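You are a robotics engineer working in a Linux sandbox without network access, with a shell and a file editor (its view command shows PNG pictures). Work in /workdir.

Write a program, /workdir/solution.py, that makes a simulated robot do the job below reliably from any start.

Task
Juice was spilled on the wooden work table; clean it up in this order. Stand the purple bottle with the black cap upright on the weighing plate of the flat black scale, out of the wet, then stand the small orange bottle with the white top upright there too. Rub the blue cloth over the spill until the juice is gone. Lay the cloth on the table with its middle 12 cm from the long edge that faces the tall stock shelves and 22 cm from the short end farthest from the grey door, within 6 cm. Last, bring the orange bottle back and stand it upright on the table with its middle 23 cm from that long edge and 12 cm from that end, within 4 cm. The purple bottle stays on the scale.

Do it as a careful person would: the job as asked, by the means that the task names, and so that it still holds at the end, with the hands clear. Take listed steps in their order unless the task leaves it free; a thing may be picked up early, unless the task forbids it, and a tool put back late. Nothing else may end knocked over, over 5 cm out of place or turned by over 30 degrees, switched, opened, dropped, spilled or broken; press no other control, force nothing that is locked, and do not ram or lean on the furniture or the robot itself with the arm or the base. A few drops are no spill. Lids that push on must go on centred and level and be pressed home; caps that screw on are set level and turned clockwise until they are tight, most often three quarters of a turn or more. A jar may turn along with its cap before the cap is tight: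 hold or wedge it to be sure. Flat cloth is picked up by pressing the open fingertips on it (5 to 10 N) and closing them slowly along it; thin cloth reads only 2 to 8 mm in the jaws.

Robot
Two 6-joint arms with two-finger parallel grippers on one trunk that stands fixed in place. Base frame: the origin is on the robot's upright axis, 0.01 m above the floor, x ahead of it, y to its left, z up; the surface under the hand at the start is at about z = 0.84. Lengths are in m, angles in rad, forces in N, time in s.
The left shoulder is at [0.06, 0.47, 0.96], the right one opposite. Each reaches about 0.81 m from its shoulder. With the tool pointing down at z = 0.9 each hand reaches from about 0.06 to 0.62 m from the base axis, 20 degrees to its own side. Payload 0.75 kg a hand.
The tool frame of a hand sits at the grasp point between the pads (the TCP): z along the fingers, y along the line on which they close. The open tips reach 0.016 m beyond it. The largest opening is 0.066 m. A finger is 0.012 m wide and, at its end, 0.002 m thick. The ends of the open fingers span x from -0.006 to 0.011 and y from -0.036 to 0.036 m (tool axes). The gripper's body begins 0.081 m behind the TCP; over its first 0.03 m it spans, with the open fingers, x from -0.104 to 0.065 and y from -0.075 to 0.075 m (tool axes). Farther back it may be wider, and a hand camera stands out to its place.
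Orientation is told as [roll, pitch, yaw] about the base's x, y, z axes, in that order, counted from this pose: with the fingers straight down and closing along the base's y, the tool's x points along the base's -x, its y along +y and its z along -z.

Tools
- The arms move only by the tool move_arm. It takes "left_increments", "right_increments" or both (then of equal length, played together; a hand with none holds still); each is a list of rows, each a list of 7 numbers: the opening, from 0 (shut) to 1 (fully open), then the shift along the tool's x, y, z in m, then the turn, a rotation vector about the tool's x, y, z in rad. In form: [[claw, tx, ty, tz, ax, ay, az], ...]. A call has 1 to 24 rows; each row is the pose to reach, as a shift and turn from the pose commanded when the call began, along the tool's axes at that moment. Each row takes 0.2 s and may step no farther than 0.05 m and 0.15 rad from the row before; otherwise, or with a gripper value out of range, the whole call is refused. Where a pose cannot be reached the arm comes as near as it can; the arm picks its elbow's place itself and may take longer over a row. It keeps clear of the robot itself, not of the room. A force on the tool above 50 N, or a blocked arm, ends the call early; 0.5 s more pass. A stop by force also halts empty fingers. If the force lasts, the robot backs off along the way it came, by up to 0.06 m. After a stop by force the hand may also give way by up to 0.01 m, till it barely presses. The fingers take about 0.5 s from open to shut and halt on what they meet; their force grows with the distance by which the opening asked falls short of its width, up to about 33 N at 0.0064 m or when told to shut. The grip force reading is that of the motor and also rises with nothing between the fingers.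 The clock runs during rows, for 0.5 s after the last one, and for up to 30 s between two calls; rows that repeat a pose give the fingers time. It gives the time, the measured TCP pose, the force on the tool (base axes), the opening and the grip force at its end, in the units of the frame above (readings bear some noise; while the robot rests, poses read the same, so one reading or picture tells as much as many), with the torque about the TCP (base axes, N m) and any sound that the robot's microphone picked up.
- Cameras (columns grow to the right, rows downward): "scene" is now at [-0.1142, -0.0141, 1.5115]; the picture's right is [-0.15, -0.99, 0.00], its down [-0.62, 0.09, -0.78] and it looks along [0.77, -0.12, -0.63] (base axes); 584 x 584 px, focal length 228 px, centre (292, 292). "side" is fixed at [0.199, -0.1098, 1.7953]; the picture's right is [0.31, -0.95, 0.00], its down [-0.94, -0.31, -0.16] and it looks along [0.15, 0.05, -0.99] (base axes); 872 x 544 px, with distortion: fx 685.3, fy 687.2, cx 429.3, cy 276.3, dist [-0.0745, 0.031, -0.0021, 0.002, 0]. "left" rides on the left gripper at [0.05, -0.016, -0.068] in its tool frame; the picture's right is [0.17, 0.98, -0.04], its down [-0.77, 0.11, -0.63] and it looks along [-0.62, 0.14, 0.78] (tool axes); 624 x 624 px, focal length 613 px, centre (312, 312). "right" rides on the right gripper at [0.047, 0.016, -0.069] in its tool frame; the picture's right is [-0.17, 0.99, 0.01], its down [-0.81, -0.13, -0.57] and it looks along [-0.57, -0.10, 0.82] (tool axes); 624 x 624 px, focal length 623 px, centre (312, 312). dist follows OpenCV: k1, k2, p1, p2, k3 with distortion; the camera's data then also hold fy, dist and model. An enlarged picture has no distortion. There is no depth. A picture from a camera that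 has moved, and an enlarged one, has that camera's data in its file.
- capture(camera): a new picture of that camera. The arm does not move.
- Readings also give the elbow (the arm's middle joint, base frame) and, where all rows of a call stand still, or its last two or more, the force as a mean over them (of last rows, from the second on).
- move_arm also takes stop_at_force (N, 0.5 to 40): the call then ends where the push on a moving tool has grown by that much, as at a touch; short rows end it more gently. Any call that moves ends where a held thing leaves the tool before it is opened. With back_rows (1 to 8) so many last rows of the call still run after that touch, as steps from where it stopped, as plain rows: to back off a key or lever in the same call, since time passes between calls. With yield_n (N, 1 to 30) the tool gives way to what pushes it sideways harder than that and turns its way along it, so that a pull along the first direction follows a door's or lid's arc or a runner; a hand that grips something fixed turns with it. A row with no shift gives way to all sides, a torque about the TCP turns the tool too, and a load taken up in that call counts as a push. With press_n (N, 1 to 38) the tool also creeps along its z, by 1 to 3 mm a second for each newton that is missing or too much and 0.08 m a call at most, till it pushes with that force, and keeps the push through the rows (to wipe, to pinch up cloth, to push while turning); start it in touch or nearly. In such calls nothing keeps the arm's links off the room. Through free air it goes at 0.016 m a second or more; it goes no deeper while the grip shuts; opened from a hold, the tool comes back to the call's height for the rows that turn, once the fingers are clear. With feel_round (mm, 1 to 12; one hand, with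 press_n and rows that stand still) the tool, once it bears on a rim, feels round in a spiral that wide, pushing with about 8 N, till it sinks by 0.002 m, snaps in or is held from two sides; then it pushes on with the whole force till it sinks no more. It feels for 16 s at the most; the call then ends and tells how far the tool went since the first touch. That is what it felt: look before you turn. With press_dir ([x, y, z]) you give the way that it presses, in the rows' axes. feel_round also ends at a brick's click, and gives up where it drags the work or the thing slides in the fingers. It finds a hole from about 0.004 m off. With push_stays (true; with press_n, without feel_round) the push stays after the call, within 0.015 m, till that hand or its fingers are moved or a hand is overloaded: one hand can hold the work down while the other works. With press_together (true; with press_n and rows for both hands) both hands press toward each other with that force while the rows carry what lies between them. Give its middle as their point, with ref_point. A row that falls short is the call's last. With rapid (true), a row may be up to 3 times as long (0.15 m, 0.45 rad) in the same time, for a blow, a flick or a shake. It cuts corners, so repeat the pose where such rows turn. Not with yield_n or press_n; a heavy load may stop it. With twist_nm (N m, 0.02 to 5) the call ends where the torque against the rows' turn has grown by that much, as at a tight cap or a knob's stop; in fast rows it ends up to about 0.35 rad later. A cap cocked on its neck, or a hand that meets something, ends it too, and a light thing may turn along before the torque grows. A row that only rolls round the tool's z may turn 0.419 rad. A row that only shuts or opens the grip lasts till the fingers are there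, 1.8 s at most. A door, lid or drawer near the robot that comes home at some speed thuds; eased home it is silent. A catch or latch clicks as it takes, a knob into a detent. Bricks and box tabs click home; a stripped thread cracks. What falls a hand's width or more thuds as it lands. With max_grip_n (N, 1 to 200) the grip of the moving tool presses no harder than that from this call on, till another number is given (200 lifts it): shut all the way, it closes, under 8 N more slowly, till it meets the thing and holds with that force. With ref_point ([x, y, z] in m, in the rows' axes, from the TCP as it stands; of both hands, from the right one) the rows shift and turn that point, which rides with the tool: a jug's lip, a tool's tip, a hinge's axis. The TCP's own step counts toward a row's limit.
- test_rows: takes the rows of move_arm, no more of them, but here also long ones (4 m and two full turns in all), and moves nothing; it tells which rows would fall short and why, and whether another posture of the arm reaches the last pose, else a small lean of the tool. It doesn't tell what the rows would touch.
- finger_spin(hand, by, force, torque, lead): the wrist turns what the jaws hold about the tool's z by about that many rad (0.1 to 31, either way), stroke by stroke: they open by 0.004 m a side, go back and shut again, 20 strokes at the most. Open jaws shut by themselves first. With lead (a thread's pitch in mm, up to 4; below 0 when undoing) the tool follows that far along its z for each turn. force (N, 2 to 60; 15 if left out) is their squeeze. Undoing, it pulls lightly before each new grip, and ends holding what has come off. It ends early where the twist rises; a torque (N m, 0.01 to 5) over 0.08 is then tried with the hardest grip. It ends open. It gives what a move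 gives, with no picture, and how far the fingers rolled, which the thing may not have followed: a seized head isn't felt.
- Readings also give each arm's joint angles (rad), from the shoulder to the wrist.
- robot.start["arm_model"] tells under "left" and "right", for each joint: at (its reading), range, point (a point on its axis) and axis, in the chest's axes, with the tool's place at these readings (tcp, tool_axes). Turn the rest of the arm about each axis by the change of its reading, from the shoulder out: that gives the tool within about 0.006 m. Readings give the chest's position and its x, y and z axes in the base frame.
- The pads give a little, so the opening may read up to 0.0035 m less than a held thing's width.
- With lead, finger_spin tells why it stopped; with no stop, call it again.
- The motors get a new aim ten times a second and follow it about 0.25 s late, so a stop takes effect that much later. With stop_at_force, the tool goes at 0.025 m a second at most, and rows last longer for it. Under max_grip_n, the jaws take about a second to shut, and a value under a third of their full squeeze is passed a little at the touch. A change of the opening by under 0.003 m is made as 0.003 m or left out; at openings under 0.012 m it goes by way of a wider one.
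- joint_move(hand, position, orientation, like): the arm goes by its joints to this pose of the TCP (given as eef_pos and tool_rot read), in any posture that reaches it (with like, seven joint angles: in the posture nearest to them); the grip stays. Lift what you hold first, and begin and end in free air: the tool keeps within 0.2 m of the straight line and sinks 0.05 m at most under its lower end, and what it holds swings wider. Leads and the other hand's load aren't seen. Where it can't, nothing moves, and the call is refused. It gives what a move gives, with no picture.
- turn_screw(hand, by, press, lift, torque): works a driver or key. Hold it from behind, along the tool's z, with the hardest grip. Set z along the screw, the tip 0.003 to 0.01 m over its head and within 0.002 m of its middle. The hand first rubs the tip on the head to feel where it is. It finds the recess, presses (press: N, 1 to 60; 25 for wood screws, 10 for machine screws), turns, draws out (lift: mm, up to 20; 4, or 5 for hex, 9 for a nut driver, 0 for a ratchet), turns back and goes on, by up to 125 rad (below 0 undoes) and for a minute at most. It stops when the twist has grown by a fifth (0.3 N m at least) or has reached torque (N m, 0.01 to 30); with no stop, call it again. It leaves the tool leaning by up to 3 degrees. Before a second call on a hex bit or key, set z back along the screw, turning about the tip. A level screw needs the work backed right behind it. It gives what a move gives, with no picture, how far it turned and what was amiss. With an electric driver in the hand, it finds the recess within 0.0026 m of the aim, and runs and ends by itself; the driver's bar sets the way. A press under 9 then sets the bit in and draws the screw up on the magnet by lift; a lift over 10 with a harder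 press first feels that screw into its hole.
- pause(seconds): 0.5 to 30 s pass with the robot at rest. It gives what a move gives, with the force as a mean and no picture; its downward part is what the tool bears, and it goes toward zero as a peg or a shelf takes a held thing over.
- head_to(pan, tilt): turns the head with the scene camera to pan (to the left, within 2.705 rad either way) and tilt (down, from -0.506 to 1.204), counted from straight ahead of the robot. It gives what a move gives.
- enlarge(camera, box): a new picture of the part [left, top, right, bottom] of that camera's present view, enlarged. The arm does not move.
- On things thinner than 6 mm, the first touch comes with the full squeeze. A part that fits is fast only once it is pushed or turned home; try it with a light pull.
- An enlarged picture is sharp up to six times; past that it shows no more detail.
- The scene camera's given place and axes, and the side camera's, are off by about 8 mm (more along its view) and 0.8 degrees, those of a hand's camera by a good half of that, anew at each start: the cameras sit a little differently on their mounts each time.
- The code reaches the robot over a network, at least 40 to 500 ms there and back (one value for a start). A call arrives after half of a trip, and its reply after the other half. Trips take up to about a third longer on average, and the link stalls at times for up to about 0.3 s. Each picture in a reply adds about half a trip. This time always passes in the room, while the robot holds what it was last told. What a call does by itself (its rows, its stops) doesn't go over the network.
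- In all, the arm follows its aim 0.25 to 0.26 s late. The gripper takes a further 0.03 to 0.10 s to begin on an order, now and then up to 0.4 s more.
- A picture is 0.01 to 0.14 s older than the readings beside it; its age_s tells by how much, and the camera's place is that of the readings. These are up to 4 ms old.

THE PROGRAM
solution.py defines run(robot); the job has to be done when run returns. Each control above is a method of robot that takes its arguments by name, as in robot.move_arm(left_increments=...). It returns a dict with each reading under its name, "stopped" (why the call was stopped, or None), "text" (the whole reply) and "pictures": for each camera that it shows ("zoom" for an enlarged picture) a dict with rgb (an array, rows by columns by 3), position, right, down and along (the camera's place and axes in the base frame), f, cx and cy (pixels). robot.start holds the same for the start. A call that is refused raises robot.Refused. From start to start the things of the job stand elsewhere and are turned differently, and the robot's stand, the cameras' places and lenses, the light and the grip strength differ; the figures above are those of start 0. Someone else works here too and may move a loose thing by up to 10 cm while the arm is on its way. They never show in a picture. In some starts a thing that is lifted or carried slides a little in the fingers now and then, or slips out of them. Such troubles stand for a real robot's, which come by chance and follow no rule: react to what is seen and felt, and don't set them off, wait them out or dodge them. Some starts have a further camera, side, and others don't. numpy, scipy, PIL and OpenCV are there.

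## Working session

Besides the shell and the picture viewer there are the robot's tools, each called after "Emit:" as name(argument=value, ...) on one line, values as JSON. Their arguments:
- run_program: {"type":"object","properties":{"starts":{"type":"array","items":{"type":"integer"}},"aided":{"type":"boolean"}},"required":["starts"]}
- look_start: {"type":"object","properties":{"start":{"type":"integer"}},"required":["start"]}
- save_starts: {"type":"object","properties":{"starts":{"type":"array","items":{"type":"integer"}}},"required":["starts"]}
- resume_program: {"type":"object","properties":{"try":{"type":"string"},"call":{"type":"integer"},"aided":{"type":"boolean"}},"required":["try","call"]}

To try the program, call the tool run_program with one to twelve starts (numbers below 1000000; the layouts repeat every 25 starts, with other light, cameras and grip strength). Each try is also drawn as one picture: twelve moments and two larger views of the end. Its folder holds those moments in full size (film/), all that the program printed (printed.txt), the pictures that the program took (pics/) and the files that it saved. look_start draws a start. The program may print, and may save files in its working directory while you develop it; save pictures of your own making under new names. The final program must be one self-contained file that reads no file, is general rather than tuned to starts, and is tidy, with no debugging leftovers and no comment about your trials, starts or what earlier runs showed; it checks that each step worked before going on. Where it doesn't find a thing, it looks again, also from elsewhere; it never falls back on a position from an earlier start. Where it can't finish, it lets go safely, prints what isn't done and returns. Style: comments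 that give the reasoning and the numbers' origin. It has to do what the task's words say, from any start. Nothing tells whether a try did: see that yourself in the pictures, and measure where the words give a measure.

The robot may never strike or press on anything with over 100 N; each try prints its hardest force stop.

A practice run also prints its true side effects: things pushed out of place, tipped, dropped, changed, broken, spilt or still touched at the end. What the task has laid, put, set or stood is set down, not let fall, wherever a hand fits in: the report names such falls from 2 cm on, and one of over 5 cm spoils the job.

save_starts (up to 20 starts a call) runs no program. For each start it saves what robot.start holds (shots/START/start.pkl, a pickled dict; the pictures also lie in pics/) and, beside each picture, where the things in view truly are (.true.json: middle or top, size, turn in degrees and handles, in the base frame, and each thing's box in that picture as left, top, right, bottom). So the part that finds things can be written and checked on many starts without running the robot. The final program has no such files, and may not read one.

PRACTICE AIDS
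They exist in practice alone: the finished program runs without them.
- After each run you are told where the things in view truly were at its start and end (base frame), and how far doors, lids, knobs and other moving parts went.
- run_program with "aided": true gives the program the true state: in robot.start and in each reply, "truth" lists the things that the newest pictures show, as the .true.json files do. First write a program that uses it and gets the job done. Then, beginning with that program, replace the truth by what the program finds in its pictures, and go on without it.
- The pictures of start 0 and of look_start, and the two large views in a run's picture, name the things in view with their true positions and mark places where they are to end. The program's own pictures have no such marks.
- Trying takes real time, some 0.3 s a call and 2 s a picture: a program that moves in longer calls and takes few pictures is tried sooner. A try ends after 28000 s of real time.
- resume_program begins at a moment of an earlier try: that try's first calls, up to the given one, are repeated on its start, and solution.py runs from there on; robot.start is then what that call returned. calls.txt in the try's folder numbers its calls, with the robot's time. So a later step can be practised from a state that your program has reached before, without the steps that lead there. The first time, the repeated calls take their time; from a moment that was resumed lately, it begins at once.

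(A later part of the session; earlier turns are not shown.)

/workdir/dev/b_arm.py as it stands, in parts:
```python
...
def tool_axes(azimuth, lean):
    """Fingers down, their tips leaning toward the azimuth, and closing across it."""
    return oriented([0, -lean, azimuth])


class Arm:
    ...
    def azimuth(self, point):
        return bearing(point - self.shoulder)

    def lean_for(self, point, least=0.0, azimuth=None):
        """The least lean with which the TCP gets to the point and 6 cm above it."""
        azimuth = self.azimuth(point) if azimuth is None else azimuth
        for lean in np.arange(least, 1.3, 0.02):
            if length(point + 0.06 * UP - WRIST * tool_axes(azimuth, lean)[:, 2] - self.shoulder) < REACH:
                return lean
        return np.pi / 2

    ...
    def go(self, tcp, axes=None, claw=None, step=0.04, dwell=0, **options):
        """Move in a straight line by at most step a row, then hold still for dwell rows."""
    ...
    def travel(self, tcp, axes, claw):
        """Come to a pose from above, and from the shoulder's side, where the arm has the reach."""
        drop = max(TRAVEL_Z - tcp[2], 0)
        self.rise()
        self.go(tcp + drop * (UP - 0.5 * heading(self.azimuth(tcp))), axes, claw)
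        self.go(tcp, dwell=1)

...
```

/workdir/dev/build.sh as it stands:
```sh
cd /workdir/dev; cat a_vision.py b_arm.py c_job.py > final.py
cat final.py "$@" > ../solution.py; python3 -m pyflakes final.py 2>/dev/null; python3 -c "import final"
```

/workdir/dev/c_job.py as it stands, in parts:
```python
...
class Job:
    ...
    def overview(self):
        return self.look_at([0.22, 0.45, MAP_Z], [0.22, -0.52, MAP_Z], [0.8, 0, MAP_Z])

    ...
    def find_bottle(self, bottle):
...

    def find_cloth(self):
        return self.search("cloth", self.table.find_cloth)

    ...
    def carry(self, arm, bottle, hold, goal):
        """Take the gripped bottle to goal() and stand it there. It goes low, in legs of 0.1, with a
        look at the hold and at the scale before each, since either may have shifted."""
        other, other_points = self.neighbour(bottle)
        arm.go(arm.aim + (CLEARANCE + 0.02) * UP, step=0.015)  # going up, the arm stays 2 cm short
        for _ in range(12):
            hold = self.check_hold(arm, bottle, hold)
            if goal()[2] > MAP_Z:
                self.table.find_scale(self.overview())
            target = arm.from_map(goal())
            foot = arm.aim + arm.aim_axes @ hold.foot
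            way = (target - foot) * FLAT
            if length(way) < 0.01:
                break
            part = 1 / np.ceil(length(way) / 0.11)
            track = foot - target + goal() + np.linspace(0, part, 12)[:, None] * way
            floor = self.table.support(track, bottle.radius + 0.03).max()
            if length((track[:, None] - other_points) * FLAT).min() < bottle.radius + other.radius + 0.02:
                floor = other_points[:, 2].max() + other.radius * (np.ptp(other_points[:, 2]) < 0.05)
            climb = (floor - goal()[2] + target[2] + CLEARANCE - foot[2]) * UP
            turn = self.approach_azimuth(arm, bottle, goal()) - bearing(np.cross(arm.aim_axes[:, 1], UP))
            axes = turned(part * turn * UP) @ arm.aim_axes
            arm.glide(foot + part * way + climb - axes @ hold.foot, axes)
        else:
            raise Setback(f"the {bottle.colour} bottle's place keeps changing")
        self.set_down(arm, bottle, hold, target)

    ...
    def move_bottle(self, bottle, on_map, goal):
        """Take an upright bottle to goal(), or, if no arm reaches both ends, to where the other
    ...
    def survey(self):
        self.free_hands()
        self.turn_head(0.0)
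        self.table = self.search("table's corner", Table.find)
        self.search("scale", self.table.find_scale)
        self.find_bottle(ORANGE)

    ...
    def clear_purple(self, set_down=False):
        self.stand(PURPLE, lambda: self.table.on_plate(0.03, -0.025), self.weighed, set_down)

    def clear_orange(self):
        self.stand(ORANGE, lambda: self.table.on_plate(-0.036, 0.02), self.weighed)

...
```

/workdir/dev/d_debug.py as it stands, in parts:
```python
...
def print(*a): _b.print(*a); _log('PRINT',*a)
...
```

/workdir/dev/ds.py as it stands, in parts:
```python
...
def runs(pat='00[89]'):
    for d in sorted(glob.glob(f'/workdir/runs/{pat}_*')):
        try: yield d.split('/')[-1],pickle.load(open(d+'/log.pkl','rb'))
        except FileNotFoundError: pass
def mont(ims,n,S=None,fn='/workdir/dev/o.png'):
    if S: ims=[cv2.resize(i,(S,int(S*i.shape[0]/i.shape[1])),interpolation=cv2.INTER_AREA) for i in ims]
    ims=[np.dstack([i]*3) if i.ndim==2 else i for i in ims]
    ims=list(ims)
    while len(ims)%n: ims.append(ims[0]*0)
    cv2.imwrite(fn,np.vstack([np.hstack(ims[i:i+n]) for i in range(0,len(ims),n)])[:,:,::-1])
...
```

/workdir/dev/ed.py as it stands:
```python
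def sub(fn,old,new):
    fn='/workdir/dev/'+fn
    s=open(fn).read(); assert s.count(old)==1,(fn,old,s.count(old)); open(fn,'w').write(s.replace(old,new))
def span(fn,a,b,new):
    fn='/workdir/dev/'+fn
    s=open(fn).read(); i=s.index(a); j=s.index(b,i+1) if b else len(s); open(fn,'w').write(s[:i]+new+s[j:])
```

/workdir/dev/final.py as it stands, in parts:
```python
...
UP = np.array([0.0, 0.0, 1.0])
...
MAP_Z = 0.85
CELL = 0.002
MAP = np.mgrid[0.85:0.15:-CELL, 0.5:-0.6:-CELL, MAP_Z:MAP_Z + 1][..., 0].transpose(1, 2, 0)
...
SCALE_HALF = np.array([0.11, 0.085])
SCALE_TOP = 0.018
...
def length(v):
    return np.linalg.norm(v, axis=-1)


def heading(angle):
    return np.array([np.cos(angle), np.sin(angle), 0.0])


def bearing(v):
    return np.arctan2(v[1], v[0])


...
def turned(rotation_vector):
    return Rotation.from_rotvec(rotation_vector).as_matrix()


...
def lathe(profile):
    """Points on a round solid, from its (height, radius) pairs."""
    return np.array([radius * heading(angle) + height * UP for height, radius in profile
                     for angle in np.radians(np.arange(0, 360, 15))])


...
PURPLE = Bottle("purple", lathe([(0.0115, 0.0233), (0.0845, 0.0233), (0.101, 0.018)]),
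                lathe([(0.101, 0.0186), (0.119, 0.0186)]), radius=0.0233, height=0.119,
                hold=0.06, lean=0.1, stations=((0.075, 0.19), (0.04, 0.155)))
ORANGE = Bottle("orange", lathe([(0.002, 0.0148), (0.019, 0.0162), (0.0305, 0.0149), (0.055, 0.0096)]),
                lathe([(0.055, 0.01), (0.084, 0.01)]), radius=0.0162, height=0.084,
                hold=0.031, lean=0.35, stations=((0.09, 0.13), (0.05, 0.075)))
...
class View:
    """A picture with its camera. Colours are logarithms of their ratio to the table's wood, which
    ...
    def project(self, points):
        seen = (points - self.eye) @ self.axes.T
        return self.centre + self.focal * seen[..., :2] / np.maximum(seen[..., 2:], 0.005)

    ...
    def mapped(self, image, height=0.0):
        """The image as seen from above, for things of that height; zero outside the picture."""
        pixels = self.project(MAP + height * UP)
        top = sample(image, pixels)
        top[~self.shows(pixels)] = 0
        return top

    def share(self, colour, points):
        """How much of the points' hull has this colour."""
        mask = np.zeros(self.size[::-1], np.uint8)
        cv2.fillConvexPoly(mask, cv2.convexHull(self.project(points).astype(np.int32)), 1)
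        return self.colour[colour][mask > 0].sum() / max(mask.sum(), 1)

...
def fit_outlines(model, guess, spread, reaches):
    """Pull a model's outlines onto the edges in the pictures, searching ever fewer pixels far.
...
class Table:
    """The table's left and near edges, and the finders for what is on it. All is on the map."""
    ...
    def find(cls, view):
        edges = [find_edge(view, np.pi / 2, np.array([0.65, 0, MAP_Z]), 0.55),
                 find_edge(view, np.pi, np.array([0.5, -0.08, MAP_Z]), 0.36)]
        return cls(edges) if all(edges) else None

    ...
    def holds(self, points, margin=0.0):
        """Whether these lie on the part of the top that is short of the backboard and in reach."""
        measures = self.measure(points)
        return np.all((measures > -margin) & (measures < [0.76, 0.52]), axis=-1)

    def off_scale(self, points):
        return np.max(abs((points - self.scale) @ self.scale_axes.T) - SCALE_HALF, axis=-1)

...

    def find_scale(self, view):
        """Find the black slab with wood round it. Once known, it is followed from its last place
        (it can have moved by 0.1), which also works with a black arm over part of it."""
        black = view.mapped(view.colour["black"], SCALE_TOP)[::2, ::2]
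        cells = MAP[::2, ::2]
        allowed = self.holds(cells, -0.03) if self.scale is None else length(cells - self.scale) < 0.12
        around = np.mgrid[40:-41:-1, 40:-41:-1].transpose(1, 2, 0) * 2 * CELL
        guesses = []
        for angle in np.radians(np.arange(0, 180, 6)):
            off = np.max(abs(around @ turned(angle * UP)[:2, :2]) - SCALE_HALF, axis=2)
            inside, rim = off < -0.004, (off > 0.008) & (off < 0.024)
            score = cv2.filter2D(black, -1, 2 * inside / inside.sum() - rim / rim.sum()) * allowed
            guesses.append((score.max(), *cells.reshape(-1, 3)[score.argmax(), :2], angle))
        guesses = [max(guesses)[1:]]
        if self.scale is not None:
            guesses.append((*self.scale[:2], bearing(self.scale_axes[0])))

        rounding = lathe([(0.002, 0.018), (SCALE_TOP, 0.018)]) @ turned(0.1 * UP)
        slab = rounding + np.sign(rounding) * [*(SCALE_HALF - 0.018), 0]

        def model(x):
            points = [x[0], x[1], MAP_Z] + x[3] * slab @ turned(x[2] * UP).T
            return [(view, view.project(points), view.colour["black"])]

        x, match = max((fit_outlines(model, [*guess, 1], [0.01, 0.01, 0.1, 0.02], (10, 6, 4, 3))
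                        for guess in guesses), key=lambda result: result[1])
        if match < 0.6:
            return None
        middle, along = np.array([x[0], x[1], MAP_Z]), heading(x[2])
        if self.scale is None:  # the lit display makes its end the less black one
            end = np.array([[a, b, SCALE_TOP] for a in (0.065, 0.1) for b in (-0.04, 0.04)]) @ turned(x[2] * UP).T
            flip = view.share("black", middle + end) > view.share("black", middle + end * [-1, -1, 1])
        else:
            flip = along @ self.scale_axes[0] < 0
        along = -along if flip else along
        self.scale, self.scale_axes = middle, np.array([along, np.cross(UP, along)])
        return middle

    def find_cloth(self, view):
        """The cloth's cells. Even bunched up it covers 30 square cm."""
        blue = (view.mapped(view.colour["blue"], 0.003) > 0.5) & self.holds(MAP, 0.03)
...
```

Emit:
run_program(starts=[0,4,6,8,10,11], aided=true)

```text
start 0: the program ran to its end; ended at 370 s after 262 calls; force stops 0; side effects: none; picture: runs/011_start0/film.png
truly, at the start (base frame, m): talc bottle middle [0.333, -0.033, 0.898], turned 146.0 degrees; table scale pan top [0.441, -0.231, 0.858], turned -176.0 degrees; guest shampoo bottle middle [0.49, 0.207, 0.877], turned -144.0 degrees; blue cleaning cloth middle [0.574, 0.022, 0.841], its own corners [[0.646, 0.103, 0.841], [0.499, 0.093, 0.841], [0.505, -0.054, 0.841], [0.652, -0.044, 0.841]], 100% lying open; work table top [1.224, 0.285, 0.84], turned -174.0 degrees; talc cap middle [0.333, -0.033, 0.95], turned 146.0 degrees; table scale tare button middle [0.379, -0.131, 0.859], slid to -0.0 (shut 0.0, open 0.002); guest shampoo flip top middle [0.489, 0.208, 0.919], turned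 to -0.0 degrees (shut 0.0, open 150.0); table scale middle [0.44, -0.213, 0.849], turned -176.0 degrees
truly, at the end (base frame, m): talc bottle middle [0.466, -0.219, 0.916], turned 120.0 degrees; table scale pan top [0.441, -0.231, 0.858], turned -176.0 degrees; guest shampoo bottle middle [0.41, 0.106, 0.877], turned -166.0 degrees; blue cleaning cloth middle [0.484, 0.241, 0.845], its own corners [[0.426, 0.277, 0.841], [0.399, 0.226, 0.841], [0.515, 0.16, 0.841], [0.539, 0.277, 0.864]], 65% lying open; work table top [1.224, 0.285, 0.84], turned -174.0 degrees; talc cap middle [0.466, -0.219, 0.968], turned 120.0 degrees; table scale middle [0.44, -0.213, 0.849], turned -176.0 degrees; guest shampoo flip top middle [0.41, 0.107, 0.919], turned to -0.0 degrees (shut 0.0, open 150.0); table scale tare button middle [0.379, -0.131, 0.859], slid to -0.0 (shut 0.0, open 0.002)
truly, parts that move: table scale tare button slides from 0 (shut) to 2 (open) mm: -0 at the start, -0 to -0 on the way, -0 at the end; guest shampoo flip top turns from 0 (shut) to 150 (open) degrees: -0 at the start, -0 to -0 on the way, -0 at the end; plasters drawer slides from 0 (shut) to 272 (open) mm: 0 at the start, 0 to 0 on the way, 0 at the end; water softener tap turns from 0 (shut) to 90 (open) degrees: 0 at the start, 0 to 0 on the way, 0 at the end
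The job is done.

start 4: the program ran to its end; ended at 423 s after 270 calls; force stops 0; side effects: none; picture: runs/011_start4/film.png
truly, at the start (base frame, m): talc bottle middle [0.281, 0.047, 0.905], turned -82.0 degrees; table scale pan top [0.389, -0.267, 0.865], turned -179.0 degrees; guest shampoo bottle middle [0.337, 0.287, 0.884], turned 142.0 degrees; blue cleaning cloth middle [0.54, -0.028, 0.848], its own corners [[0.616, 0.048, 0.848], [0.469, 0.048, 0.848], [0.465, -0.099, 0.848], [0.613, -0.099, 0.848]], 100% lying open; work table top [1.207, 0.188, 0.847], turned -178.0 degrees; talc cap middle [0.281, 0.047, 0.957], turned -82.0 degrees; guest shampoo flip top middle [0.337, 0.288, 0.925], turned to -0.0 degrees (shut 0.0, open 150.0); table scale tare button middle [0.332, -0.164, 0.866], slid to -0.0 (shut 0.0, open 0.002); table scale middle [0.388, -0.249, 0.856], turned -179.0 degrees; plasters drawer middle [0.577, 0.165, 0.721], slid to 0.0 (shut 0.0, open 0.272)
truly, at the end (base frame, m): talc bottle middle [0.418, -0.294, 0.923], turned -117.0 degrees; table scale pan top [0.389, -0.267, 0.865], turned -179.0 degrees; guest shampoo bottle middle [0.378, 0.076, 0.884], turned 127.0 degrees; blue cleaning cloth middle [0.456, 0.19, 0.854], its own corners [[0.507, 0.188, 0.848], [0.426, 0.236, 0.848], [0.405, 0.151, 0.848], [0.461, 0.127, 0.848]], 41% lying open; work table top [1.207, 0.188, 0.847], turned -178.0 degrees; talc cap middle [0.418, -0.294, 0.975], turned -117.0 degrees; table scale middle [0.388, -0.249, 0.856], turned -179.0 degrees; table scale tare button middle [0.332, -0.164, 0.866], slid to -0.0 (shut 0.0, open 0.002); guest shampoo flip top middle [0.379, 0.077, 0.925], turned to -0.0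 degrees (shut 0.0, open 150.0)
truly, parts that move: guest shampoo flip top turns from 0 (shut) to 150 (open) degrees: -0 at the start, -0 to -0 on the way, -0 at the end; table scale tare button slides from 0 (shut) to 2 (open) mm: -0 at the start, -0 to -0 on the way, -0 at the end; plasters drawer slides from 0 (shut) to 272 (open) mm: 0 at the start, 0 to 0 on the way, 0 at the end; water softener tap turns from 0 (shut) to 90 (open) degrees: 0 at the start, 0 to 0 on the way, 0 at the end
The job is done.

start 6: the program ran to its end; ended at 308 s after 230 calls; force stops 0; side effects: none; picture: runs/011_start6/film.png
truly, at the start (base frame, m): talc bottle middle [0.453, -0.085, 0.908], turned -44.0 degrees; table scale pan top [0.426, -0.268, 0.868], turned -178.0 degrees; guest shampoo bottle middle [0.519, 0.127, 0.887], turned -108.0 degrees; blue cleaning cloth middle [0.582, -0.054, 0.851], its own corners [[0.664, 0.015, 0.851], [0.518, 0.026, 0.851], [0.503, -0.12, 0.851], [0.65, -0.131, 0.851]], 100% lying open; work table top [1.263, 0.112, 0.85], turned 177.0 degrees; talc cap middle [0.453, -0.085, 0.96], turned -44.0 degrees; table scale tare button middle [0.367, -0.166, 0.869], slid to -0.0 (shut 0.0, open 0.002); table scale middle [0.426, -0.25, 0.859], turned -178.0 degrees; guest shampoo flip top middle [0.518, 0.127, 0.929], turned to -0.0 degrees (shut 0.0, open 150.0)
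truly, at the end (base frame, m): talc bottle middle [0.448, -0.295, 0.926], turned -62.0 degrees; table scale pan top [0.426, -0.268, 0.868], turned -178.0 degrees; guest shampoo bottle middle [0.432, 0.063, 0.887], turned -133.0 degrees; blue cleaning cloth middle [0.528, 0.169, 0.857], its own corners [[0.552, 0.149, 0.851], [0.5, 0.238, 0.851], [0.466, 0.2, 0.851], [0.54, 0.088, 0.851]], 59% lying open; work table top [1.263, 0.112, 0.85], turned 177.0 degrees; talc cap middle [0.448, -0.295, 0.978], turned -62.0 degrees; table scale middle [0.426, -0.25, 0.859], turned -178.0 degrees; table scale tare button middle [0.367, -0.166, 0.869], slid to -0.0 (shut 0.0, open 0.002); guest shampoo flip top middle [0.431, 0.064, 0.929], turned to -0.0 degrees (shut 0.0, open 150.0)
truly, parts that move: table scale tare button slides from 0 (shut) to 2 (open) mm: -0 at the start, -0 to -0 on the way, -0 at the end; guest shampoo flip top turns from 0 (shut) to 150 (open) degrees: -0 at the start, -0 to -0 on the way, -0 at the end; water softener tap turns from 0 (shut) to 90 (open) degrees: 0 at the start, 0 to 0 on the way, 0 at the end
The job is done.

start 8: the program ran to its end; ended at 349 s after 262 calls; force stops 0; side effects: none; picture: runs/011_start8/film.png
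truly, at the start (base frame, m): talc bottle middle [0.298, 0.043, 0.903], turned 2.0 degrees; table scale pan top [0.38, -0.247, 0.863], turned 180.0 degrees; guest shampoo bottle middle [0.385, 0.248, 0.881], turned 65.0 degrees; blue cleaning cloth middle [0.541, -0.024, 0.845], its own corners [[0.621, 0.047, 0.845], [0.474, 0.055, 0.845], [0.462, -0.092, 0.845], [0.61, -0.1, 0.845]], 100% lying open; work table top [1.218, 0.156, 0.845], turned 178.0 degrees; talc cap middle [0.298, 0.043, 0.955], turned 2.0 degrees; table scale tare button middle [0.325, -0.143, 0.864], slid to -0.0 (shut 0.0, open 0.002); guest shampoo flip top middle [0.386, 0.248, 0.923], turned to -0.0 degrees (shut 0.0, open 150.0); table scale middle [0.38, -0.229, 0.854], turned 180.0 degrees
truly, at the end (base frame, m): talc bottle middle [0.399, -0.269, 0.921], turned -39.0 degrees; table scale pan top [0.38, -0.247, 0.863], turned 180.0 degrees; guest shampoo bottle middle [0.388, 0.087, 0.881], turned 39.0 degrees; blue cleaning cloth middle [0.48, 0.181, 0.851], its own corners [[0.546, 0.217, 0.859], [0.413, 0.218, 0.845], [0.427, 0.136, 0.845], [0.503, 0.131, 0.845]], 50% lying open; work table top [1.218, 0.156, 0.845], turned 178.0 degrees; talc cap middle [0.399, -0.269, 0.973], turned -39.0 degrees; table scale middle [0.38, -0.229, 0.854], turned 180.0 degrees; table scale tare button middle [0.325, -0.143, 0.864], slid to -0.0 (shut 0.0, open 0.002); guest shampoo flip top middle [0.389, 0.086, 0.923], turned to -0.0 degrees (shut 0.0, open 150.0)
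truly, parts that move: table scale tare button slides from 0 (shut) to 2 (open) mm: -0 at the start, -0 to -0 on the way, -0 at the end; guest shampoo flip top turns from 0 (shut) to 150 (open) degrees: -0 at the start, -0 to -0 on the way, -0 at the end; water softener tap turns from 0 (shut) to 90 (open) degrees: 0 at the start, 0 to 0 on the way, 0 at the end; plasters drawer slides from 0 (shut) to 272 (open) mm: 0 at the start, 0 to 0 on the way, 0 at the end
The job is done.

start 10: the program ran to its end; ended at 337 s after 246 calls; force stops 0; side effects: none; picture: runs/011_start10/film.png
truly, at the start (base frame, m): talc bottle middle [0.43, -0.112, 0.915], turned 107.0 degrees; table scale pan top [0.436, -0.295, 0.875], turned -172.0 degrees; guest shampoo bottle middle [0.367, 0.247, 0.894], turned 110.0 degrees; blue cleaning cloth middle [0.563, -0.043, 0.858], its own corners [[0.639, 0.034, 0.858], [0.491, 0.032, 0.858], [0.49, -0.115, 0.858], [0.637, -0.113, 0.858]], 100% lying open; work table top [1.227, 0.184, 0.857], turned -178.0 degrees; talc cap middle [0.43, -0.112, 0.967], turned 107.0 degrees; guest shampoo flip top middle [0.368, 0.248, 0.936], turned to -0.0 degrees (shut 0.0, open 150.0); table scale tare button middle [0.367, -0.2, 0.876], slid to -0.0 (shut 0.0, open 0.002); table scale middle [0.433, -0.278, 0.866], turned -172.0 degrees
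truly, at the end (base frame, m): talc bottle middle [0.457, -0.317, 0.933], turned 84.0 degrees; table scale pan top [0.436, -0.295, 0.875], turned -172.0 degrees; guest shampoo bottle middle [0.401, 0.063, 0.894], turned 90.0 degrees; blue cleaning cloth middle [0.488, 0.176, 0.862], its own corners [[0.496, 0.271, 0.858], [0.401, 0.16, 0.858], [0.464, 0.098, 0.858], [0.584, 0.157, 0.858]], 85% lying open; work table top [1.227, 0.184, 0.857], turned -178.0 degrees; talc cap middle [0.457, -0.317, 0.985], turned 84.0 degrees; table scale middle [0.433, -0.278, 0.866], turned -172.0 degrees; table scale tare button middle [0.367, -0.2, 0.876], slid to -0.0 (shut 0.0, open 0.002); guest shampoo flip top middle [0.402, 0.063, 0.936], turned to -0.0 degrees (shut 0.0, open 150.0)
truly, parts that move: guest shampoo flip top turns from 0 (shut) to 150 (open) degrees: -0 at the start, -0 to -0 on the way, -0 at the end; table scale tare button slides from 0 (shut) to 2 (open) mm: -0 at the start, -0 to -0 on the way, -0 at the end; water softener tap turns from 0 (shut) to 90 (open) degrees: 0 at the start, 0 to 0 on the way, 0 at the end; plasters drawer slides from 0 (shut) to 272 (open) mm: 0 at the start, 0 to 0 on the way, 0 at the end
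The job is done.

start 11: the program ran to its end; ended at 437 s after 238 calls; force stops 0; side effects: none; picture: runs/011_start11/film.png
truly, at the start (base frame, m): talc bottle middle [0.284, 0.021, 0.904], turned 17.0 degrees; table scale pan top [0.403, -0.228, 0.864], turned -175.0 degrees; guest shampoo bottle middle [0.338, 0.225, 0.883], turned -22.0 degrees; blue cleaning cloth middle [0.536, 0.003, 0.847], its own corners [[0.609, 0.081, 0.847], [0.462, 0.075, 0.847], [0.464, -0.072, 0.847], [0.612, -0.066, 0.847]], 100% lying open; work table top [1.193, 0.248, 0.846], turned -176.0 degrees; guest shampoo flip top middle [0.337, 0.224, 0.924], turned to -0.0 degrees (shut 0.0, open 150.0); talc cap middle [0.284, 0.021, 0.956], turned 17.0 degrees; table scale tare button middle [0.34, -0.129, 0.865], slid to -0.0 (shut 0.0, open 0.002); table scale middle [0.402, -0.21, 0.855], turned -175.0 degrees
truly, at the end (base frame, m): talc bottle middle [0.419, -0.251, 0.922], turned -16.0 degrees; table scale pan top [0.403, -0.228, 0.864], turned -175.0 degrees; guest shampoo bottle middle [0.377, 0.1, 0.883], turned -36.0 degrees; blue cleaning cloth middle [0.464, 0.216, 0.854], its own corners [[0.481, 0.272, 0.847], [0.404, 0.237, 0.861], [0.413, 0.17, 0.847], [0.532, 0.216, 0.847]], 45% lying open; work table top [1.193, 0.248, 0.846], turned -176.0 degrees; talc cap middle [0.419, -0.251, 0.974], turned -16.0 degrees; table scale middle [0.402, -0.21, 0.855], turned -175.0 degrees; guest shampoo flip top middle [0.376, 0.1, 0.924], turned to -0.0 degrees (shut 0.0, open 150.0); table scale tare button middle [0.34, -0.129, 0.865], slid to -0.0 (shut 0.0, open 0.002)
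truly, parts that move: guest shampoo flip top turns from 0 (shut) to 150 (open) degrees: -0 at the start, -0 to -0 on the way, -0 at the end; table scale tare button slides from 0 (shut) to 2 (open) mm: -0 at the start, -0 to -0 on the way, -0 at the end; plasters drawer slides from 0 (shut) to 272 (open) mm: 0 at the start, 0 to 0 on the way, 0 at the end; water softener tap turns from 0 (shut) to 90 (open) degrees: 0 at the start, 0 to 0 on the way, 0 at the end
The job is done.
```

```bash
cd /workdir; ls runs/011_start0; cat > dev/rep.sh <<'E'
for d in /workdir/runs/$1_*; do echo "== $(basename $d)"; grep -E "${2:-PRINT|STOP|film |pinch_cloth w|short|sound}" $d/out.txt | grep -v '\.pic' | sed -e 's/ P\[.*C\[/ C[/' | cut -c1-${3:-170}; done
E
sh dev/rep.sh 011; sh dev/rep.sh 011 'sight_bottle|postures' | awk '/postures/{printf "\n%s %s/%s",$1,$4,$6} /sight_b/{printf " %s %s",$3,$NF} /==/{printf "\n%s",$0}' | grep -E 'm=|=='
```

```text
calls.txt
film
film.png
log.pkl
out.txt
pics
printed.txt
solution.py
== 011_start0
 229.5 pinch_cloth w=0.0019 C[0.507 0.094]/0.73
 285.4 film 3.3 C[0.390 0.230]/0.55
 370.3 PRINT The job is done.
== 011_start10
 208.4 .mv l work_fingers<pinch_cloth<wipe 22 [ 0.478 -0.018  0.875] w 0.0123  C[0.474 -0.018]/0.61 STOP stopped in row 18 (left hand): the held thing left the tool; the 
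 213.3 pinch_cloth w=0.0018 C[0.482 -0.019]/0.61
 266.8 film 2.9 C[0.403 0.178]/0.56
 337.0 PRINT The job is done.
== 011_start11
 270.6 .mv l work_fingers<pinch_cloth<wipe 22 [0.512 0.008 0.863] w 0.0067  C[0.533 0.007]/0.73 STOP stopped in row 19 (left hand): the held thing left the tool; the comm
 279.8 pinch_cloth w=0.0022 C[0.534 0.005]/0.68
 340.1 film 2.9 C[0.370 0.219]/0.44
 436.6 PRINT The job is done.
== 011_start4
 264.6 pinch_cloth w=0.0026 C[0.440 -0.006]/0.6
 317.2 film 2.7 C[0.372 0.193]/0.36
 423.1 PRINT The job is done.
== 011_start6
 186.0 pinch_cloth w=0.0022 C[0.487 -0.032]/0.59
 238.7 film 2.5 C[0.448 0.188]/0.5
 308.1 PRINT The job is done.
== 011_start8
 191.0 .mv l work_fingers<pinch_cloth<wipe 22 [0.455 0.038 0.866] w 0.0146  C[0.454 0.031]/0.81 STOP stopped in row 16 (left hand): the held thing left the tool; the comm
 207.9 .mv l work_fingers<pinch_cloth<wipe 22 [0.461 0.035 0.866] w 0.0078  C[0.455 0.025]/0.67 STOP stopped in row 18 (left hand): the held thing left the tool; the comm
 212.1 pinch_cloth w=0.002 C[0.453 0.023]/0.65
 265.1 film 2.7 C[0.398 0.199]/0.37
 349.0 PRINT The job is done.
== 011_start0
8.9 0.76/0.74 left m=0.78 left m=0.16
59.8 0.78/0.75 right m=0.80 right m=0.20
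66.9 0.76/0.74 left m=0.78 left m=0.17
113.4 0.74/0.67 right m=0.90 right m=0.31
156.1 0.76/0.76 right m=0.88 right m=0.34
302.2 0.76/0.74 right m=0.86 right m=0.38
346.0 0.74/0.68 left m=0.78 left m=0.10
354.5 0.77/0.76 right m=0.80 right m=0.20
361.7 0.75/0.71 left m=0.77 left m=0.10
== 011_start10
7.8 0.79/0.75 left m=0.76 left m=0.22
55.0 0.79/0.76 left m=0.77 left m=0.21
104.9 0.81/0.71 right m=0.79 right m=0.35
319.1 0.79/0.75 left m=0.80 left m=0.26
327.2 0.80/0.76 left m=0.79 left m=0.27
== 011_start11
10.6 0.75/0.69 left m=0.83 left m=0.17
88.6 0.73/0.71 left m=0.83 left m=0.15
155.3 0.76/0.69 right m=0.82 right m=0.16
411.6 0.76/0.67 left m=0.87 left m=0.24
422.6 0.74/0.69 left m=0.87 left m=0.25
== 011_start4
10.2 0.79/0.77 left m=0.76 left m=0.34
76.9 0.80/0.76 left m=0.76 left m=0.39
137.0 0.82/0.75 right m=0.88 right m=0.40
401.8 0.79/0.77 left m=0.80 left m=0.33
411.2 0.80/0.76 left m=0.79 left m=0.24
== 011_start6
291.6 0.76/0.72 left m=0.82 left m=0.27
299.1 0.76/0.74 left m=0.82 left m=0.18
== 011_start8
331.6 0.74/0.69 left m=0.89 left m=0.29
339.6 0.75/0.72 left m=0.87 left m=0.27
```

```bash
cd /workdir; grep -E 'check_hold|find_bottle' runs/011_start0/out.txt | grep -v ' \.' | sed -e 's/wrist\[[^]]*\]//; s/ C\[.*//' | head -9;  grep -E 'carry|set_down' runs/011_start0/out.txt | grep mv | head -16 | sed -e 's/ O\[.*//'
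```

```text
  17.3 find_bottle orange foot[0.477 0.187 0.85 ] axis[-0.    0.01  1.  ]  m=0.76 meas[0.144 0.203] plate[ 0.429 -0.072] P[0.333 -0.033 0.840]/0 O[0.490 0.207 0.840]/0
  17.3 find_bottle purple foot[ 0.329 -0.048  0.85 ] axis[-0.01  0.02  1.  ]  m=0.83 meas[0.363 0.031] plate[0.204 0.091] P[0.333 -0.033 0.840]/0 O[0.490 0.207 0.840]/0
  36.5 check_hold foot[ 0.003 -0.002  0.059] axis[-0.09  0.03 -1.  ]  m=0.63 kept=False base[ 0.336 -0.044  0.863] P[0.333 -0.037 0.862]/3 O[0.490 0.207 0.840]/0
  40.3 check_hold foot[ 0.003 -0.002  0.059] axis[-0.1   0.03 -0.99]  m=0.66 kept=False base[ 0.383 -0.112  0.881] P[0.381 -0.106 0.880]/2 O[0.490 0.207 0.840]/0
  42.7 check_hold foot[ 0.003 -0.002  0.059] axis[-0.1   0.03 -1.  ]  m=0.59 kept=False base[ 0.423 -0.165  0.882] P[0.422 -0.159 0.881]/3 O[0.490 0.207 0.840]/0
  45.4 check_hold foot[ 0.003 -0.002  0.059] axis[-0.1   0.03 -0.99]  m=0.59 kept=False base[ 0.463 -0.221  0.882] P[0.463 -0.216 0.881]/3 O[0.490 0.207 0.840]/0
  66.9 find_bottle purple foot[ 0.462 -0.231  0.868] axis[-0.02  0.02  1.  ]  m=0.78 meas[0.559 0.144] plate[0.023 0.03 ] P[0.466 -0.219 0.858]/0 O[0.490 0.207 0.840]/0
  74.1 find_bottle orange foot[0.477 0.187 0.85 ] axis[0.   0.01 1.  ]  m=0.76 meas[0.144 0.203] plate[-0.393  0.073] P[0.466 -0.219 0.858]/0 O[0.490 0.207 0.840]/0
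  92.1 check_hold foot[ 0.012 -0.001  0.031] axis[-0.32  0.03 -0.95]  m=0.61 kept=False base[0.484 0.203 0.863] P[0.466 -0.219 0.858]/0 O[0.486 0.208 0.861]/3
  36.5 .mv r carry<move_bottle<stand 4 [ 0.335 -0.042  0.922] w 0.0466  P[0.333 -0.037 0.862]/3
  38.3 .mv r glide<carry<move_bottle 2 [ 0.335 -0.042  0.937] w 0.0466  P[0.334 -0.037 0.876]/3
  40.3 .mv r glide<carry<move_bottle 7 [ 0.382 -0.111  0.94 ] w 0.0466  P[0.381 -0.106 0.880]/2
  42.7 .mv r glide<carry<move_bottle 5 [ 0.422 -0.163  0.941] w 0.0466  P[0.422 -0.159 0.881]/3
  45.4 .mv r glide<carry<move_bottle 6 [ 0.462 -0.22   0.941] w 0.0466  P[0.463 -0.216 0.881]/3
  47.6 .mv r set_down<carry<move_bottle 4 [ 0.463 -0.223  0.921] w 0.0466  P[0.463 -0.220 0.861]/1
  49.8 .mv r touch_down<set_down<carry 8 [ 0.465 -0.222  0.917] w 0.0466  P[0.466 -0.219 0.858]/0
  51.2 .mv r touch_down<set_down<carry 4 [ 0.465 -0.222  0.917] w 0.0466  P[0.466 -0.219 0.858]/0
  52.0 .mv r set_down<carry<move_bottle 1 [ 0.465 -0.222  0.917] w 0.0466  P[0.466 -0.219 0.858]/0
  54.5 .mv r work_fingers<set_down<carry 5 [ 0.464 -0.222  0.917] w 0.066  P[0.466 -0.219 0.858]/0
  56.3 .mv r set_down<carry<move_bottle 6 [ 0.435 -0.243  1.031] w 0.066  P[0.466 -0.219 0.858]/0
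  92.1 .mv l carry<move_bottle<stand 4 [0.487 0.203 0.896] w 0.0317  P[0.466 -0.219 0.858]/0
  94.3 .mv l glide<carry<move_bottle 6 [0.453 0.139 0.897] w 0.0317  P[0.466 -0.219 0.858]/0
  96.6 .mv l glide<carry<move_bottle 6 [0.418 0.073 0.898] w 0.0317  P[0.466 -0.219 0.858]/0
  98.9 .mv l glide<carry<move_bottle 6 [0.383 0.008 0.898] w 0.0317  P[0.466 -0.219 0.858]/0
 100.7 .mv l set_down<carry<move_bottle 3 [0.385 0.005 0.883] w 0.0317  P[0.466 -0.219 0.858]/0
```

```bash
cd /workdir/dev; cat > t_s.py <<'E'
import sys,ds,numpy as np,cv2
import final as F
np.set_printoptions(precision=3,suppress=True)
fo=F.fit_outlines; R=[]
def w(*a):
    r=fo(*a); R.append(r); return r
F.fit_outlines=w
ims=[]
for name,L in ds.runs(sys.argv[1]):
    tb=None; wood=None; out=[]
    for i,e in enumerate(L):
        if e['cam']!='scene' or not e['tag'].startswith('overview'): continue
        v=F.View('scene',e['pic'],wood); wood=v.wood
        if tb is None: tb=F.Table.find(v); tb.find_scale(v); s0=tb.scale.copy(); a0=tb.scale_axes[0].copy()
        R.clear(); r=tb.find_scale(v)
        d=np.linalg.norm(tb.scale-s0); da=np.degrees(np.arccos(np.clip(a0@tb.scale_axes[0],-1,1)))
        if 'carry' in e['tag'] or d>0.003 or da>2: out.append(f"{i}:{'/'.join('%.2f'%q[1] for q in R)}"+(f"({d*1000:.0f}mm,{da:.0f}d)" if d>0.003 or da>2 else ''))
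        if d>0.005 or da>5:
            im=e['pic']['rgb'].copy(); c=np.array([[1,1],[1,-1],[-1,-1],[-1,1]])*F.SCALE_HALF@tb.scale_axes+tb.scale+[0,0,0.018]
            cv2.polylines(im,[v.project(c).astype(np.int32)],True,(0,255,0),2); ims.append(ds.lab(im,f"{name} {i}"))
    print(name,' '.join(out))
if ims: ds.mont(ims[:3],3,500)
E
python3 t_s.py '01[01]'
```

```text
010_start0 14:0.62/0.66 16:0.81/0.81(9mm,2d) 18:0.73/0.72 20:0.88/0.88 43:0.73/0.73(3mm,0d) 45:0.66/0.66(4mm,2d) 47:0.72/0.72(5mm,2d) 49:0.73/0.74
010_start3 14:0.65/0.75 16:0.76/0.77(5mm,1d) 18:0.78/0.77 20:0.88/0.88(2mm,2d) 43:0.56/0.73 45:0.60/0.60(4mm,2d) 47:0.83/0.83(5mm,1d)
011_start0 15:0.68/0.66(32mm,89d) 17:0.79/0.56(7mm,178d) 19:0.84/0.84(3mm,178d) 21:0.92/0.92(2mm,179d) 22:0.93/0.93(1mm,180d) 25:0.93/0.93(1mm,180d) 28:0.93/0.93(1mm,180d) 39:0.93/0.93(1mm,180d) 47:0.73/0.73(1mm,180d) 49:0.63/0.63(4mm,178d) 51:0.76/0.76(3mm,180d) 52:0.93/0.93(1mm,180d) 55:0.93/0.93(1mm,180d) 56:0.93/0.93(1mm,180d) 58:0.93/0.95(1mm,180d) 63:0.93/0.93(1mm,180d) 64:0.93/0.93(1mm,180d) 75:0.93/0.93(1mm,180d) 78:0.93/0.95(1mm,180d) 81:0.95/0.93(1mm,180d) 82:0.93/0.95(1mm,180d)
011_start10 15:0.97/0.97 17:0.90/0.91(5mm,1d) 19:0.90/0.90 44:0.60/0.68 46:0.67/0.67 48:0.72/0.73(4mm,1d) 50:0.83/0.83
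011_start11 15:0.73/0.73 17:0.77/0.77(5mm,1d) 19:0.82/0.81(3mm,1d) 21:0.94/0.94 46:0.70/0.79 48:0.65/0.63(8mm,3d) 50:0.63/0.65
011_start4 15:0.61/0.61 17:0.98/1.00 19:0.81/0.80(7mm,1d) 21:0.80/0.80 23:0.91/0.89 48:0.94/0.94 50:0.77/0.75(6mm,0d) 52:0.64/0.64 54:0.75/0.74(4mm,2d)
011_start6 14:0.97/0.97 16:0.95/0.95(4mm,2d) 18:0.92/0.92(3mm,2d) 41:0.85/0.85 43:0.71/0.71(4mm,2d) 45:0.72/0.68
011_start8 14:0.71/0.72 16:1.00/1.00 18:0.75/0.75(6mm,0d) 20:0.87/0.85 22:0.92/0.93 45:0.85/0.86 47:0.68/0.68(4mm,1d) 49:0.80/0.81(4mm,0d)
```

View /workdir/dev/o.png

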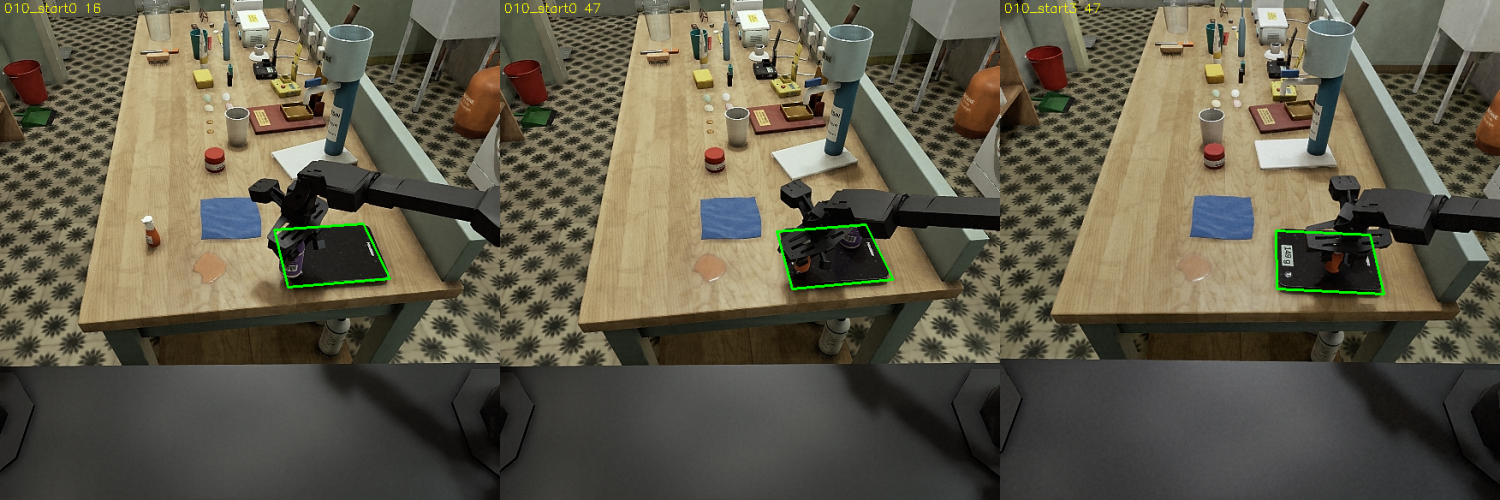

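```bash
cd /workdir/dev; python3 - <<'E'
from ed import *
span('a_vision.py',"    def find_scale(","    def find_cloth(",'''    def find_scale(self, view):
        """Find the black slab with wood round it. Once known, it is sought near its last place: it
        can have been pushed by 0.1, but not turned round."""
        black = view.mapped(view.colour["black"], SCALE_TOP)[::2, ::2]
        cells = MAP[::2, ::2]
        if self.scale is None:
            allowed, angles = self.holds(cells, -0.03), np.arange(0, np.pi, 0.1)
        else:
            allowed, angles = length(cells - self.scale) < 0.12, bearing(self.scale_axes[0]) + np.arange(-0.7, 0.71, 0.1)
        around = np.mgrid[40:-41:-1, 40:-41:-1].transpose(1, 2, 0) * 2 * CELL
        guesses = []
        for angle in angles:
            off = np.max(abs(around @ turned(angle * UP)[:2, :2]) - SCALE_HALF, axis=2)
            inside, rim = off < -0.004, (off > 0.008) & (off < 0.024)
            score = cv2.filter2D(black, -1, 2 * inside / inside.sum() - rim / rim.sum()) * allowed
            guesses.append((score.max(), *cells.reshape(-1, 3)[score.argmax(), :2], angle))

        rounding = lathe([(0.002, 0.018), (SCALE_TOP, 0.018)]) @ turned(0.1 * UP)
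        slab = rounding + np.sign(rounding) * [*(SCALE_HALF - 0.018), 0]

        def model(x):
            points = [x[0], x[1], MAP_Z] + x[3] * slab @ turned(x[2] * UP).T
            return [(view, view.project(points), view.colour["black"])]

        x, match = fit_outlines(model, [*max(guesses)[1:], 1], [0.01, 0.01, 0.1, 0.02], (10, 6, 4, 3))
        if match < 0.6:
            return None
        middle, along = np.array([x[0], x[1], MAP_Z]), heading(x[2])
        end = np.array([[a, b, SCALE_TOP] for a in (0.065, 0.1) for b in (-0.04, 0.04)]) @ turned(x[2] * UP).T
        if self.scale is None and view.share("black", middle + end) > view.share("black", middle + end * [-1, -1, 1]):
            along = -along  # the lit display makes its end the less black one
        self.scale, self.scale_axes = middle, np.array([along, np.cross(UP, along)])
        return middle

    def follow_scale(self, view):
        """A black arm over the scale blurs its outline, so that is only fitted anew once wood shows
        inside it: a strip of 5 mm is 3 % of it."""
        if np.mean(length(view.mapped(view.tone))[self.off_scale(MAP) < -0.005] < 0.3) > 0.03:
            self.find_scale(view)

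''')
sub('c_job.py',"                self.table.find_scale(self.overview())","                self.table.follow_scale(self.overview())")
E
sh build.sh d_debug.py; cat > t_s.py <<'E'
import sys,ds,numpy as np,cv2
import final as F
np.set_printoptions(precision=3,suppress=True)
rng=np.random.default_rng(0)
for name,L in ds.runs(sys.argv[1]):
    tb=None; wood=None; out=[]
    for i,e in enumerate(L):
        if e['cam']!='scene' or not e['tag'].startswith('overview'): continue
        if tb is not None and 'carry' not in e['tag']: continue
        v=F.View('scene',e['pic'],wood); wood=v.wood
        if tb is None: tb=F.Table.find(v); tb.find_scale(v); s0=tb.scale.copy(); a0=tb.scale_axes.copy(); continue
        tb.scale,tb.scale_axes=s0,a0
        sh=lambda: np.mean(F.length(v.mapped(v.tone))[tb.off_scale(F.MAP) < -0.005] < 0.3)
        w=sh(); r=[]
        for k in range(4):
            tb.scale,tb.scale_axes=s0+0.04*F.heading(k*np.pi/2),a0
            tb.follow_scale(v); r.append('%.0f'%(1000*F.length(tb.scale-s0)))
        out.append(f"{w:.3f}({','.join(r)})")
    print(name,' '.join(out))
E
python3 t_s.py '01[01]'
```

```text
010_start0 0.000(40,3,3,3) 0.000(9,9,9,9) 0.000(1,1,1,1) 0.000(2,2,2,2) 0.000(40,3,3,3) 0.000(40,4,4,4) 0.000(40,6,6,6) 0.000(2,2,2,2)
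010_start3 0.000(40,2,2,2) 0.000(5,40,5,5) 0.000(40,3,3,3) 0.000(2,2,2,2) 0.000(40,1,1,1) 0.000(40,5,5,5) 0.000(40,5,5,5)
011_start0 0.000(40,2,2,2) 0.000(8,8,8,8) 0.000(3,3,3,3) 0.000(2,2,2,2) 0.000(40,1,1,1) 0.000(40,5,5,5) 0.000(40,2,2,2)
011_start10 0.000(1,1,1,1) 0.000(4,4,4,4) 0.000(2,2,2,2) 0.000(40,2,2,2) 0.000(40,3,3,3) 0.000(40,4,4,4) 0.000(2,2,2,2)
011_start11 0.000(40,2,2,2) 0.000(5,40,5,5) 0.000(4,4,4,4) 0.000(2,2,2,2) 0.000(40,2,2,2) 0.000(40,8,8,8) 0.000(1,1,1,1)
011_start4 0.000(40,40,40,40) 0.000(0,0,0,0) 0.000(7,40,7,7) 0.000(2,2,2,2) 0.000(2,2,2,2) 0.000(1,1,1,1) 0.000(6,40,6,6) 0.000(40,3,3,3) 0.000(5,5,5,5)
011_start6 0.000(1,1,1,1) 0.000(4,4,4,4) 0.000(3,3,3,3) 0.000(1,1,1,1) 0.000(40,5,5,5) 0.000(3,3,3,3)
011_start8 0.000(40,1,1,40) 0.000(0,0,0,0) 0.000(7,7,7,7) 0.000(1,1,1,1) 0.000(2,2,2,2) 0.000(1,1,1,1) 0.001(40,4,4,4) 0.000(4,4,4,4)
```

```bash
cd /workdir/dev; cat > endv.py <<'E'
import sys,ds,numpy as np,cv2
import final as F
ims=[]
for name,L in ds.runs(sys.argv[1]):
    E=[e for e in L if e['cam']=='scene' and e['tag'].startswith('overview')]
    v=F.View('scene',E[-1]['pic'],None)
    im=v.mapped(E[-1]['pic']['rgb'])[90:320,50:450]
    ims.append(ds.lab(im.copy(),name))
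ds.mont(ims,int(sys.argv[2]) if len(sys.argv)>2 else 3,440)
E
python3 endv.py 011
```

```text
(no output)
```

View /workdir/dev/o.png

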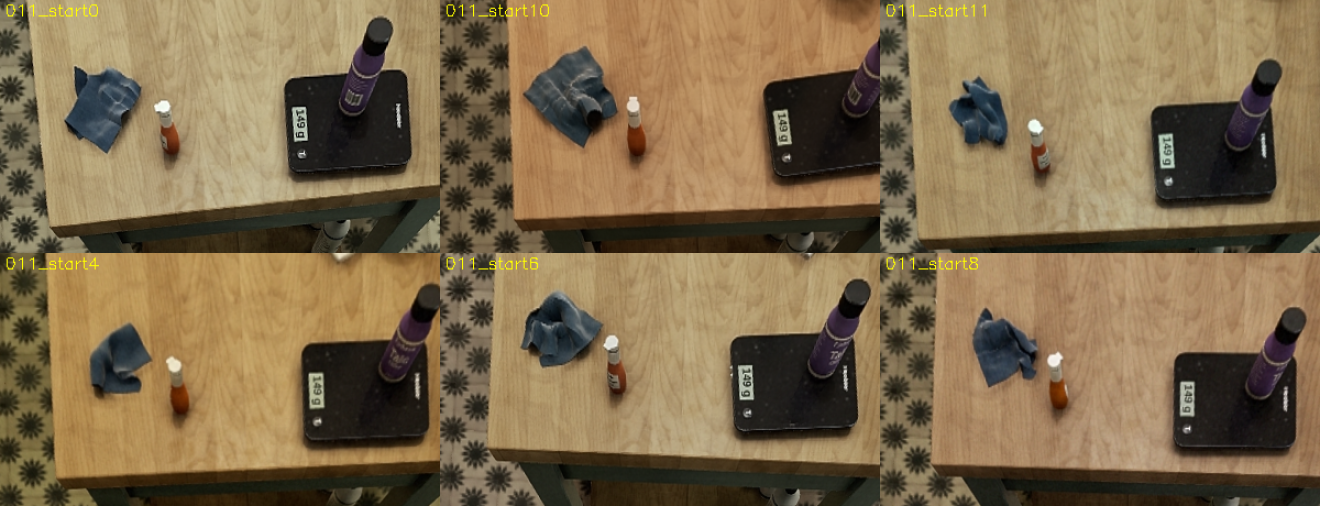

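```bash
cd /workdir/dev; cat > d_tip.py <<'E'

# ---- development test: tip a bottle over, then let the job mend it
def _tip(job,bottle,theta):
    seen=job.find_bottle(bottle)
    arm=min(job.arms.values(),key=lambda a: length(seen.foot-a.shoulder)-0.1*len(a.landmarks[:1]))
    t=_S['truth']['talc bottle' if bottle is PURPLE else 'guest shampoo bottle']
    top=np.array([*t['centre'][:2],t['foot_top_z'][0]+bottle.height-0.003])
    ax=tool_axes(arm.azimuth(top),arm.lean_for(top+0.05*heading(arm.azimuth(top))))
    arm.travel(top-0.045*heading(theta),ax,0.2)
    arm.go(top+0.04*heading(theta),step=0.006)
    arm.go(arm.aim+0.05*UP,claw=1); print('tipped',bottle.colour,theta)
def _run(robot):
    job=Job(robot); job.survey()
    k=int(robot.start['left_eef_pos'][0]*1e4+robot.start['right_eef_pos'][1]*1e4+robot.start['left_contact_force'][0]*10+1e5)
    rng=np.random.default_rng(k)
    _tip(job,PURPLE,rng.uniform(0,1.4))
    job.clear_purple()
    job.move_bottle(ORANGE,job.find_bottle(ORANGE),job.table.on_plate)
    _tip(job,ORANGE,rng.uniform(-1.5,1.8))
    job.clear_orange()
    print('ok')
E
sh build.sh d_debug.py d_tip.py
```

```text
(no output)
```

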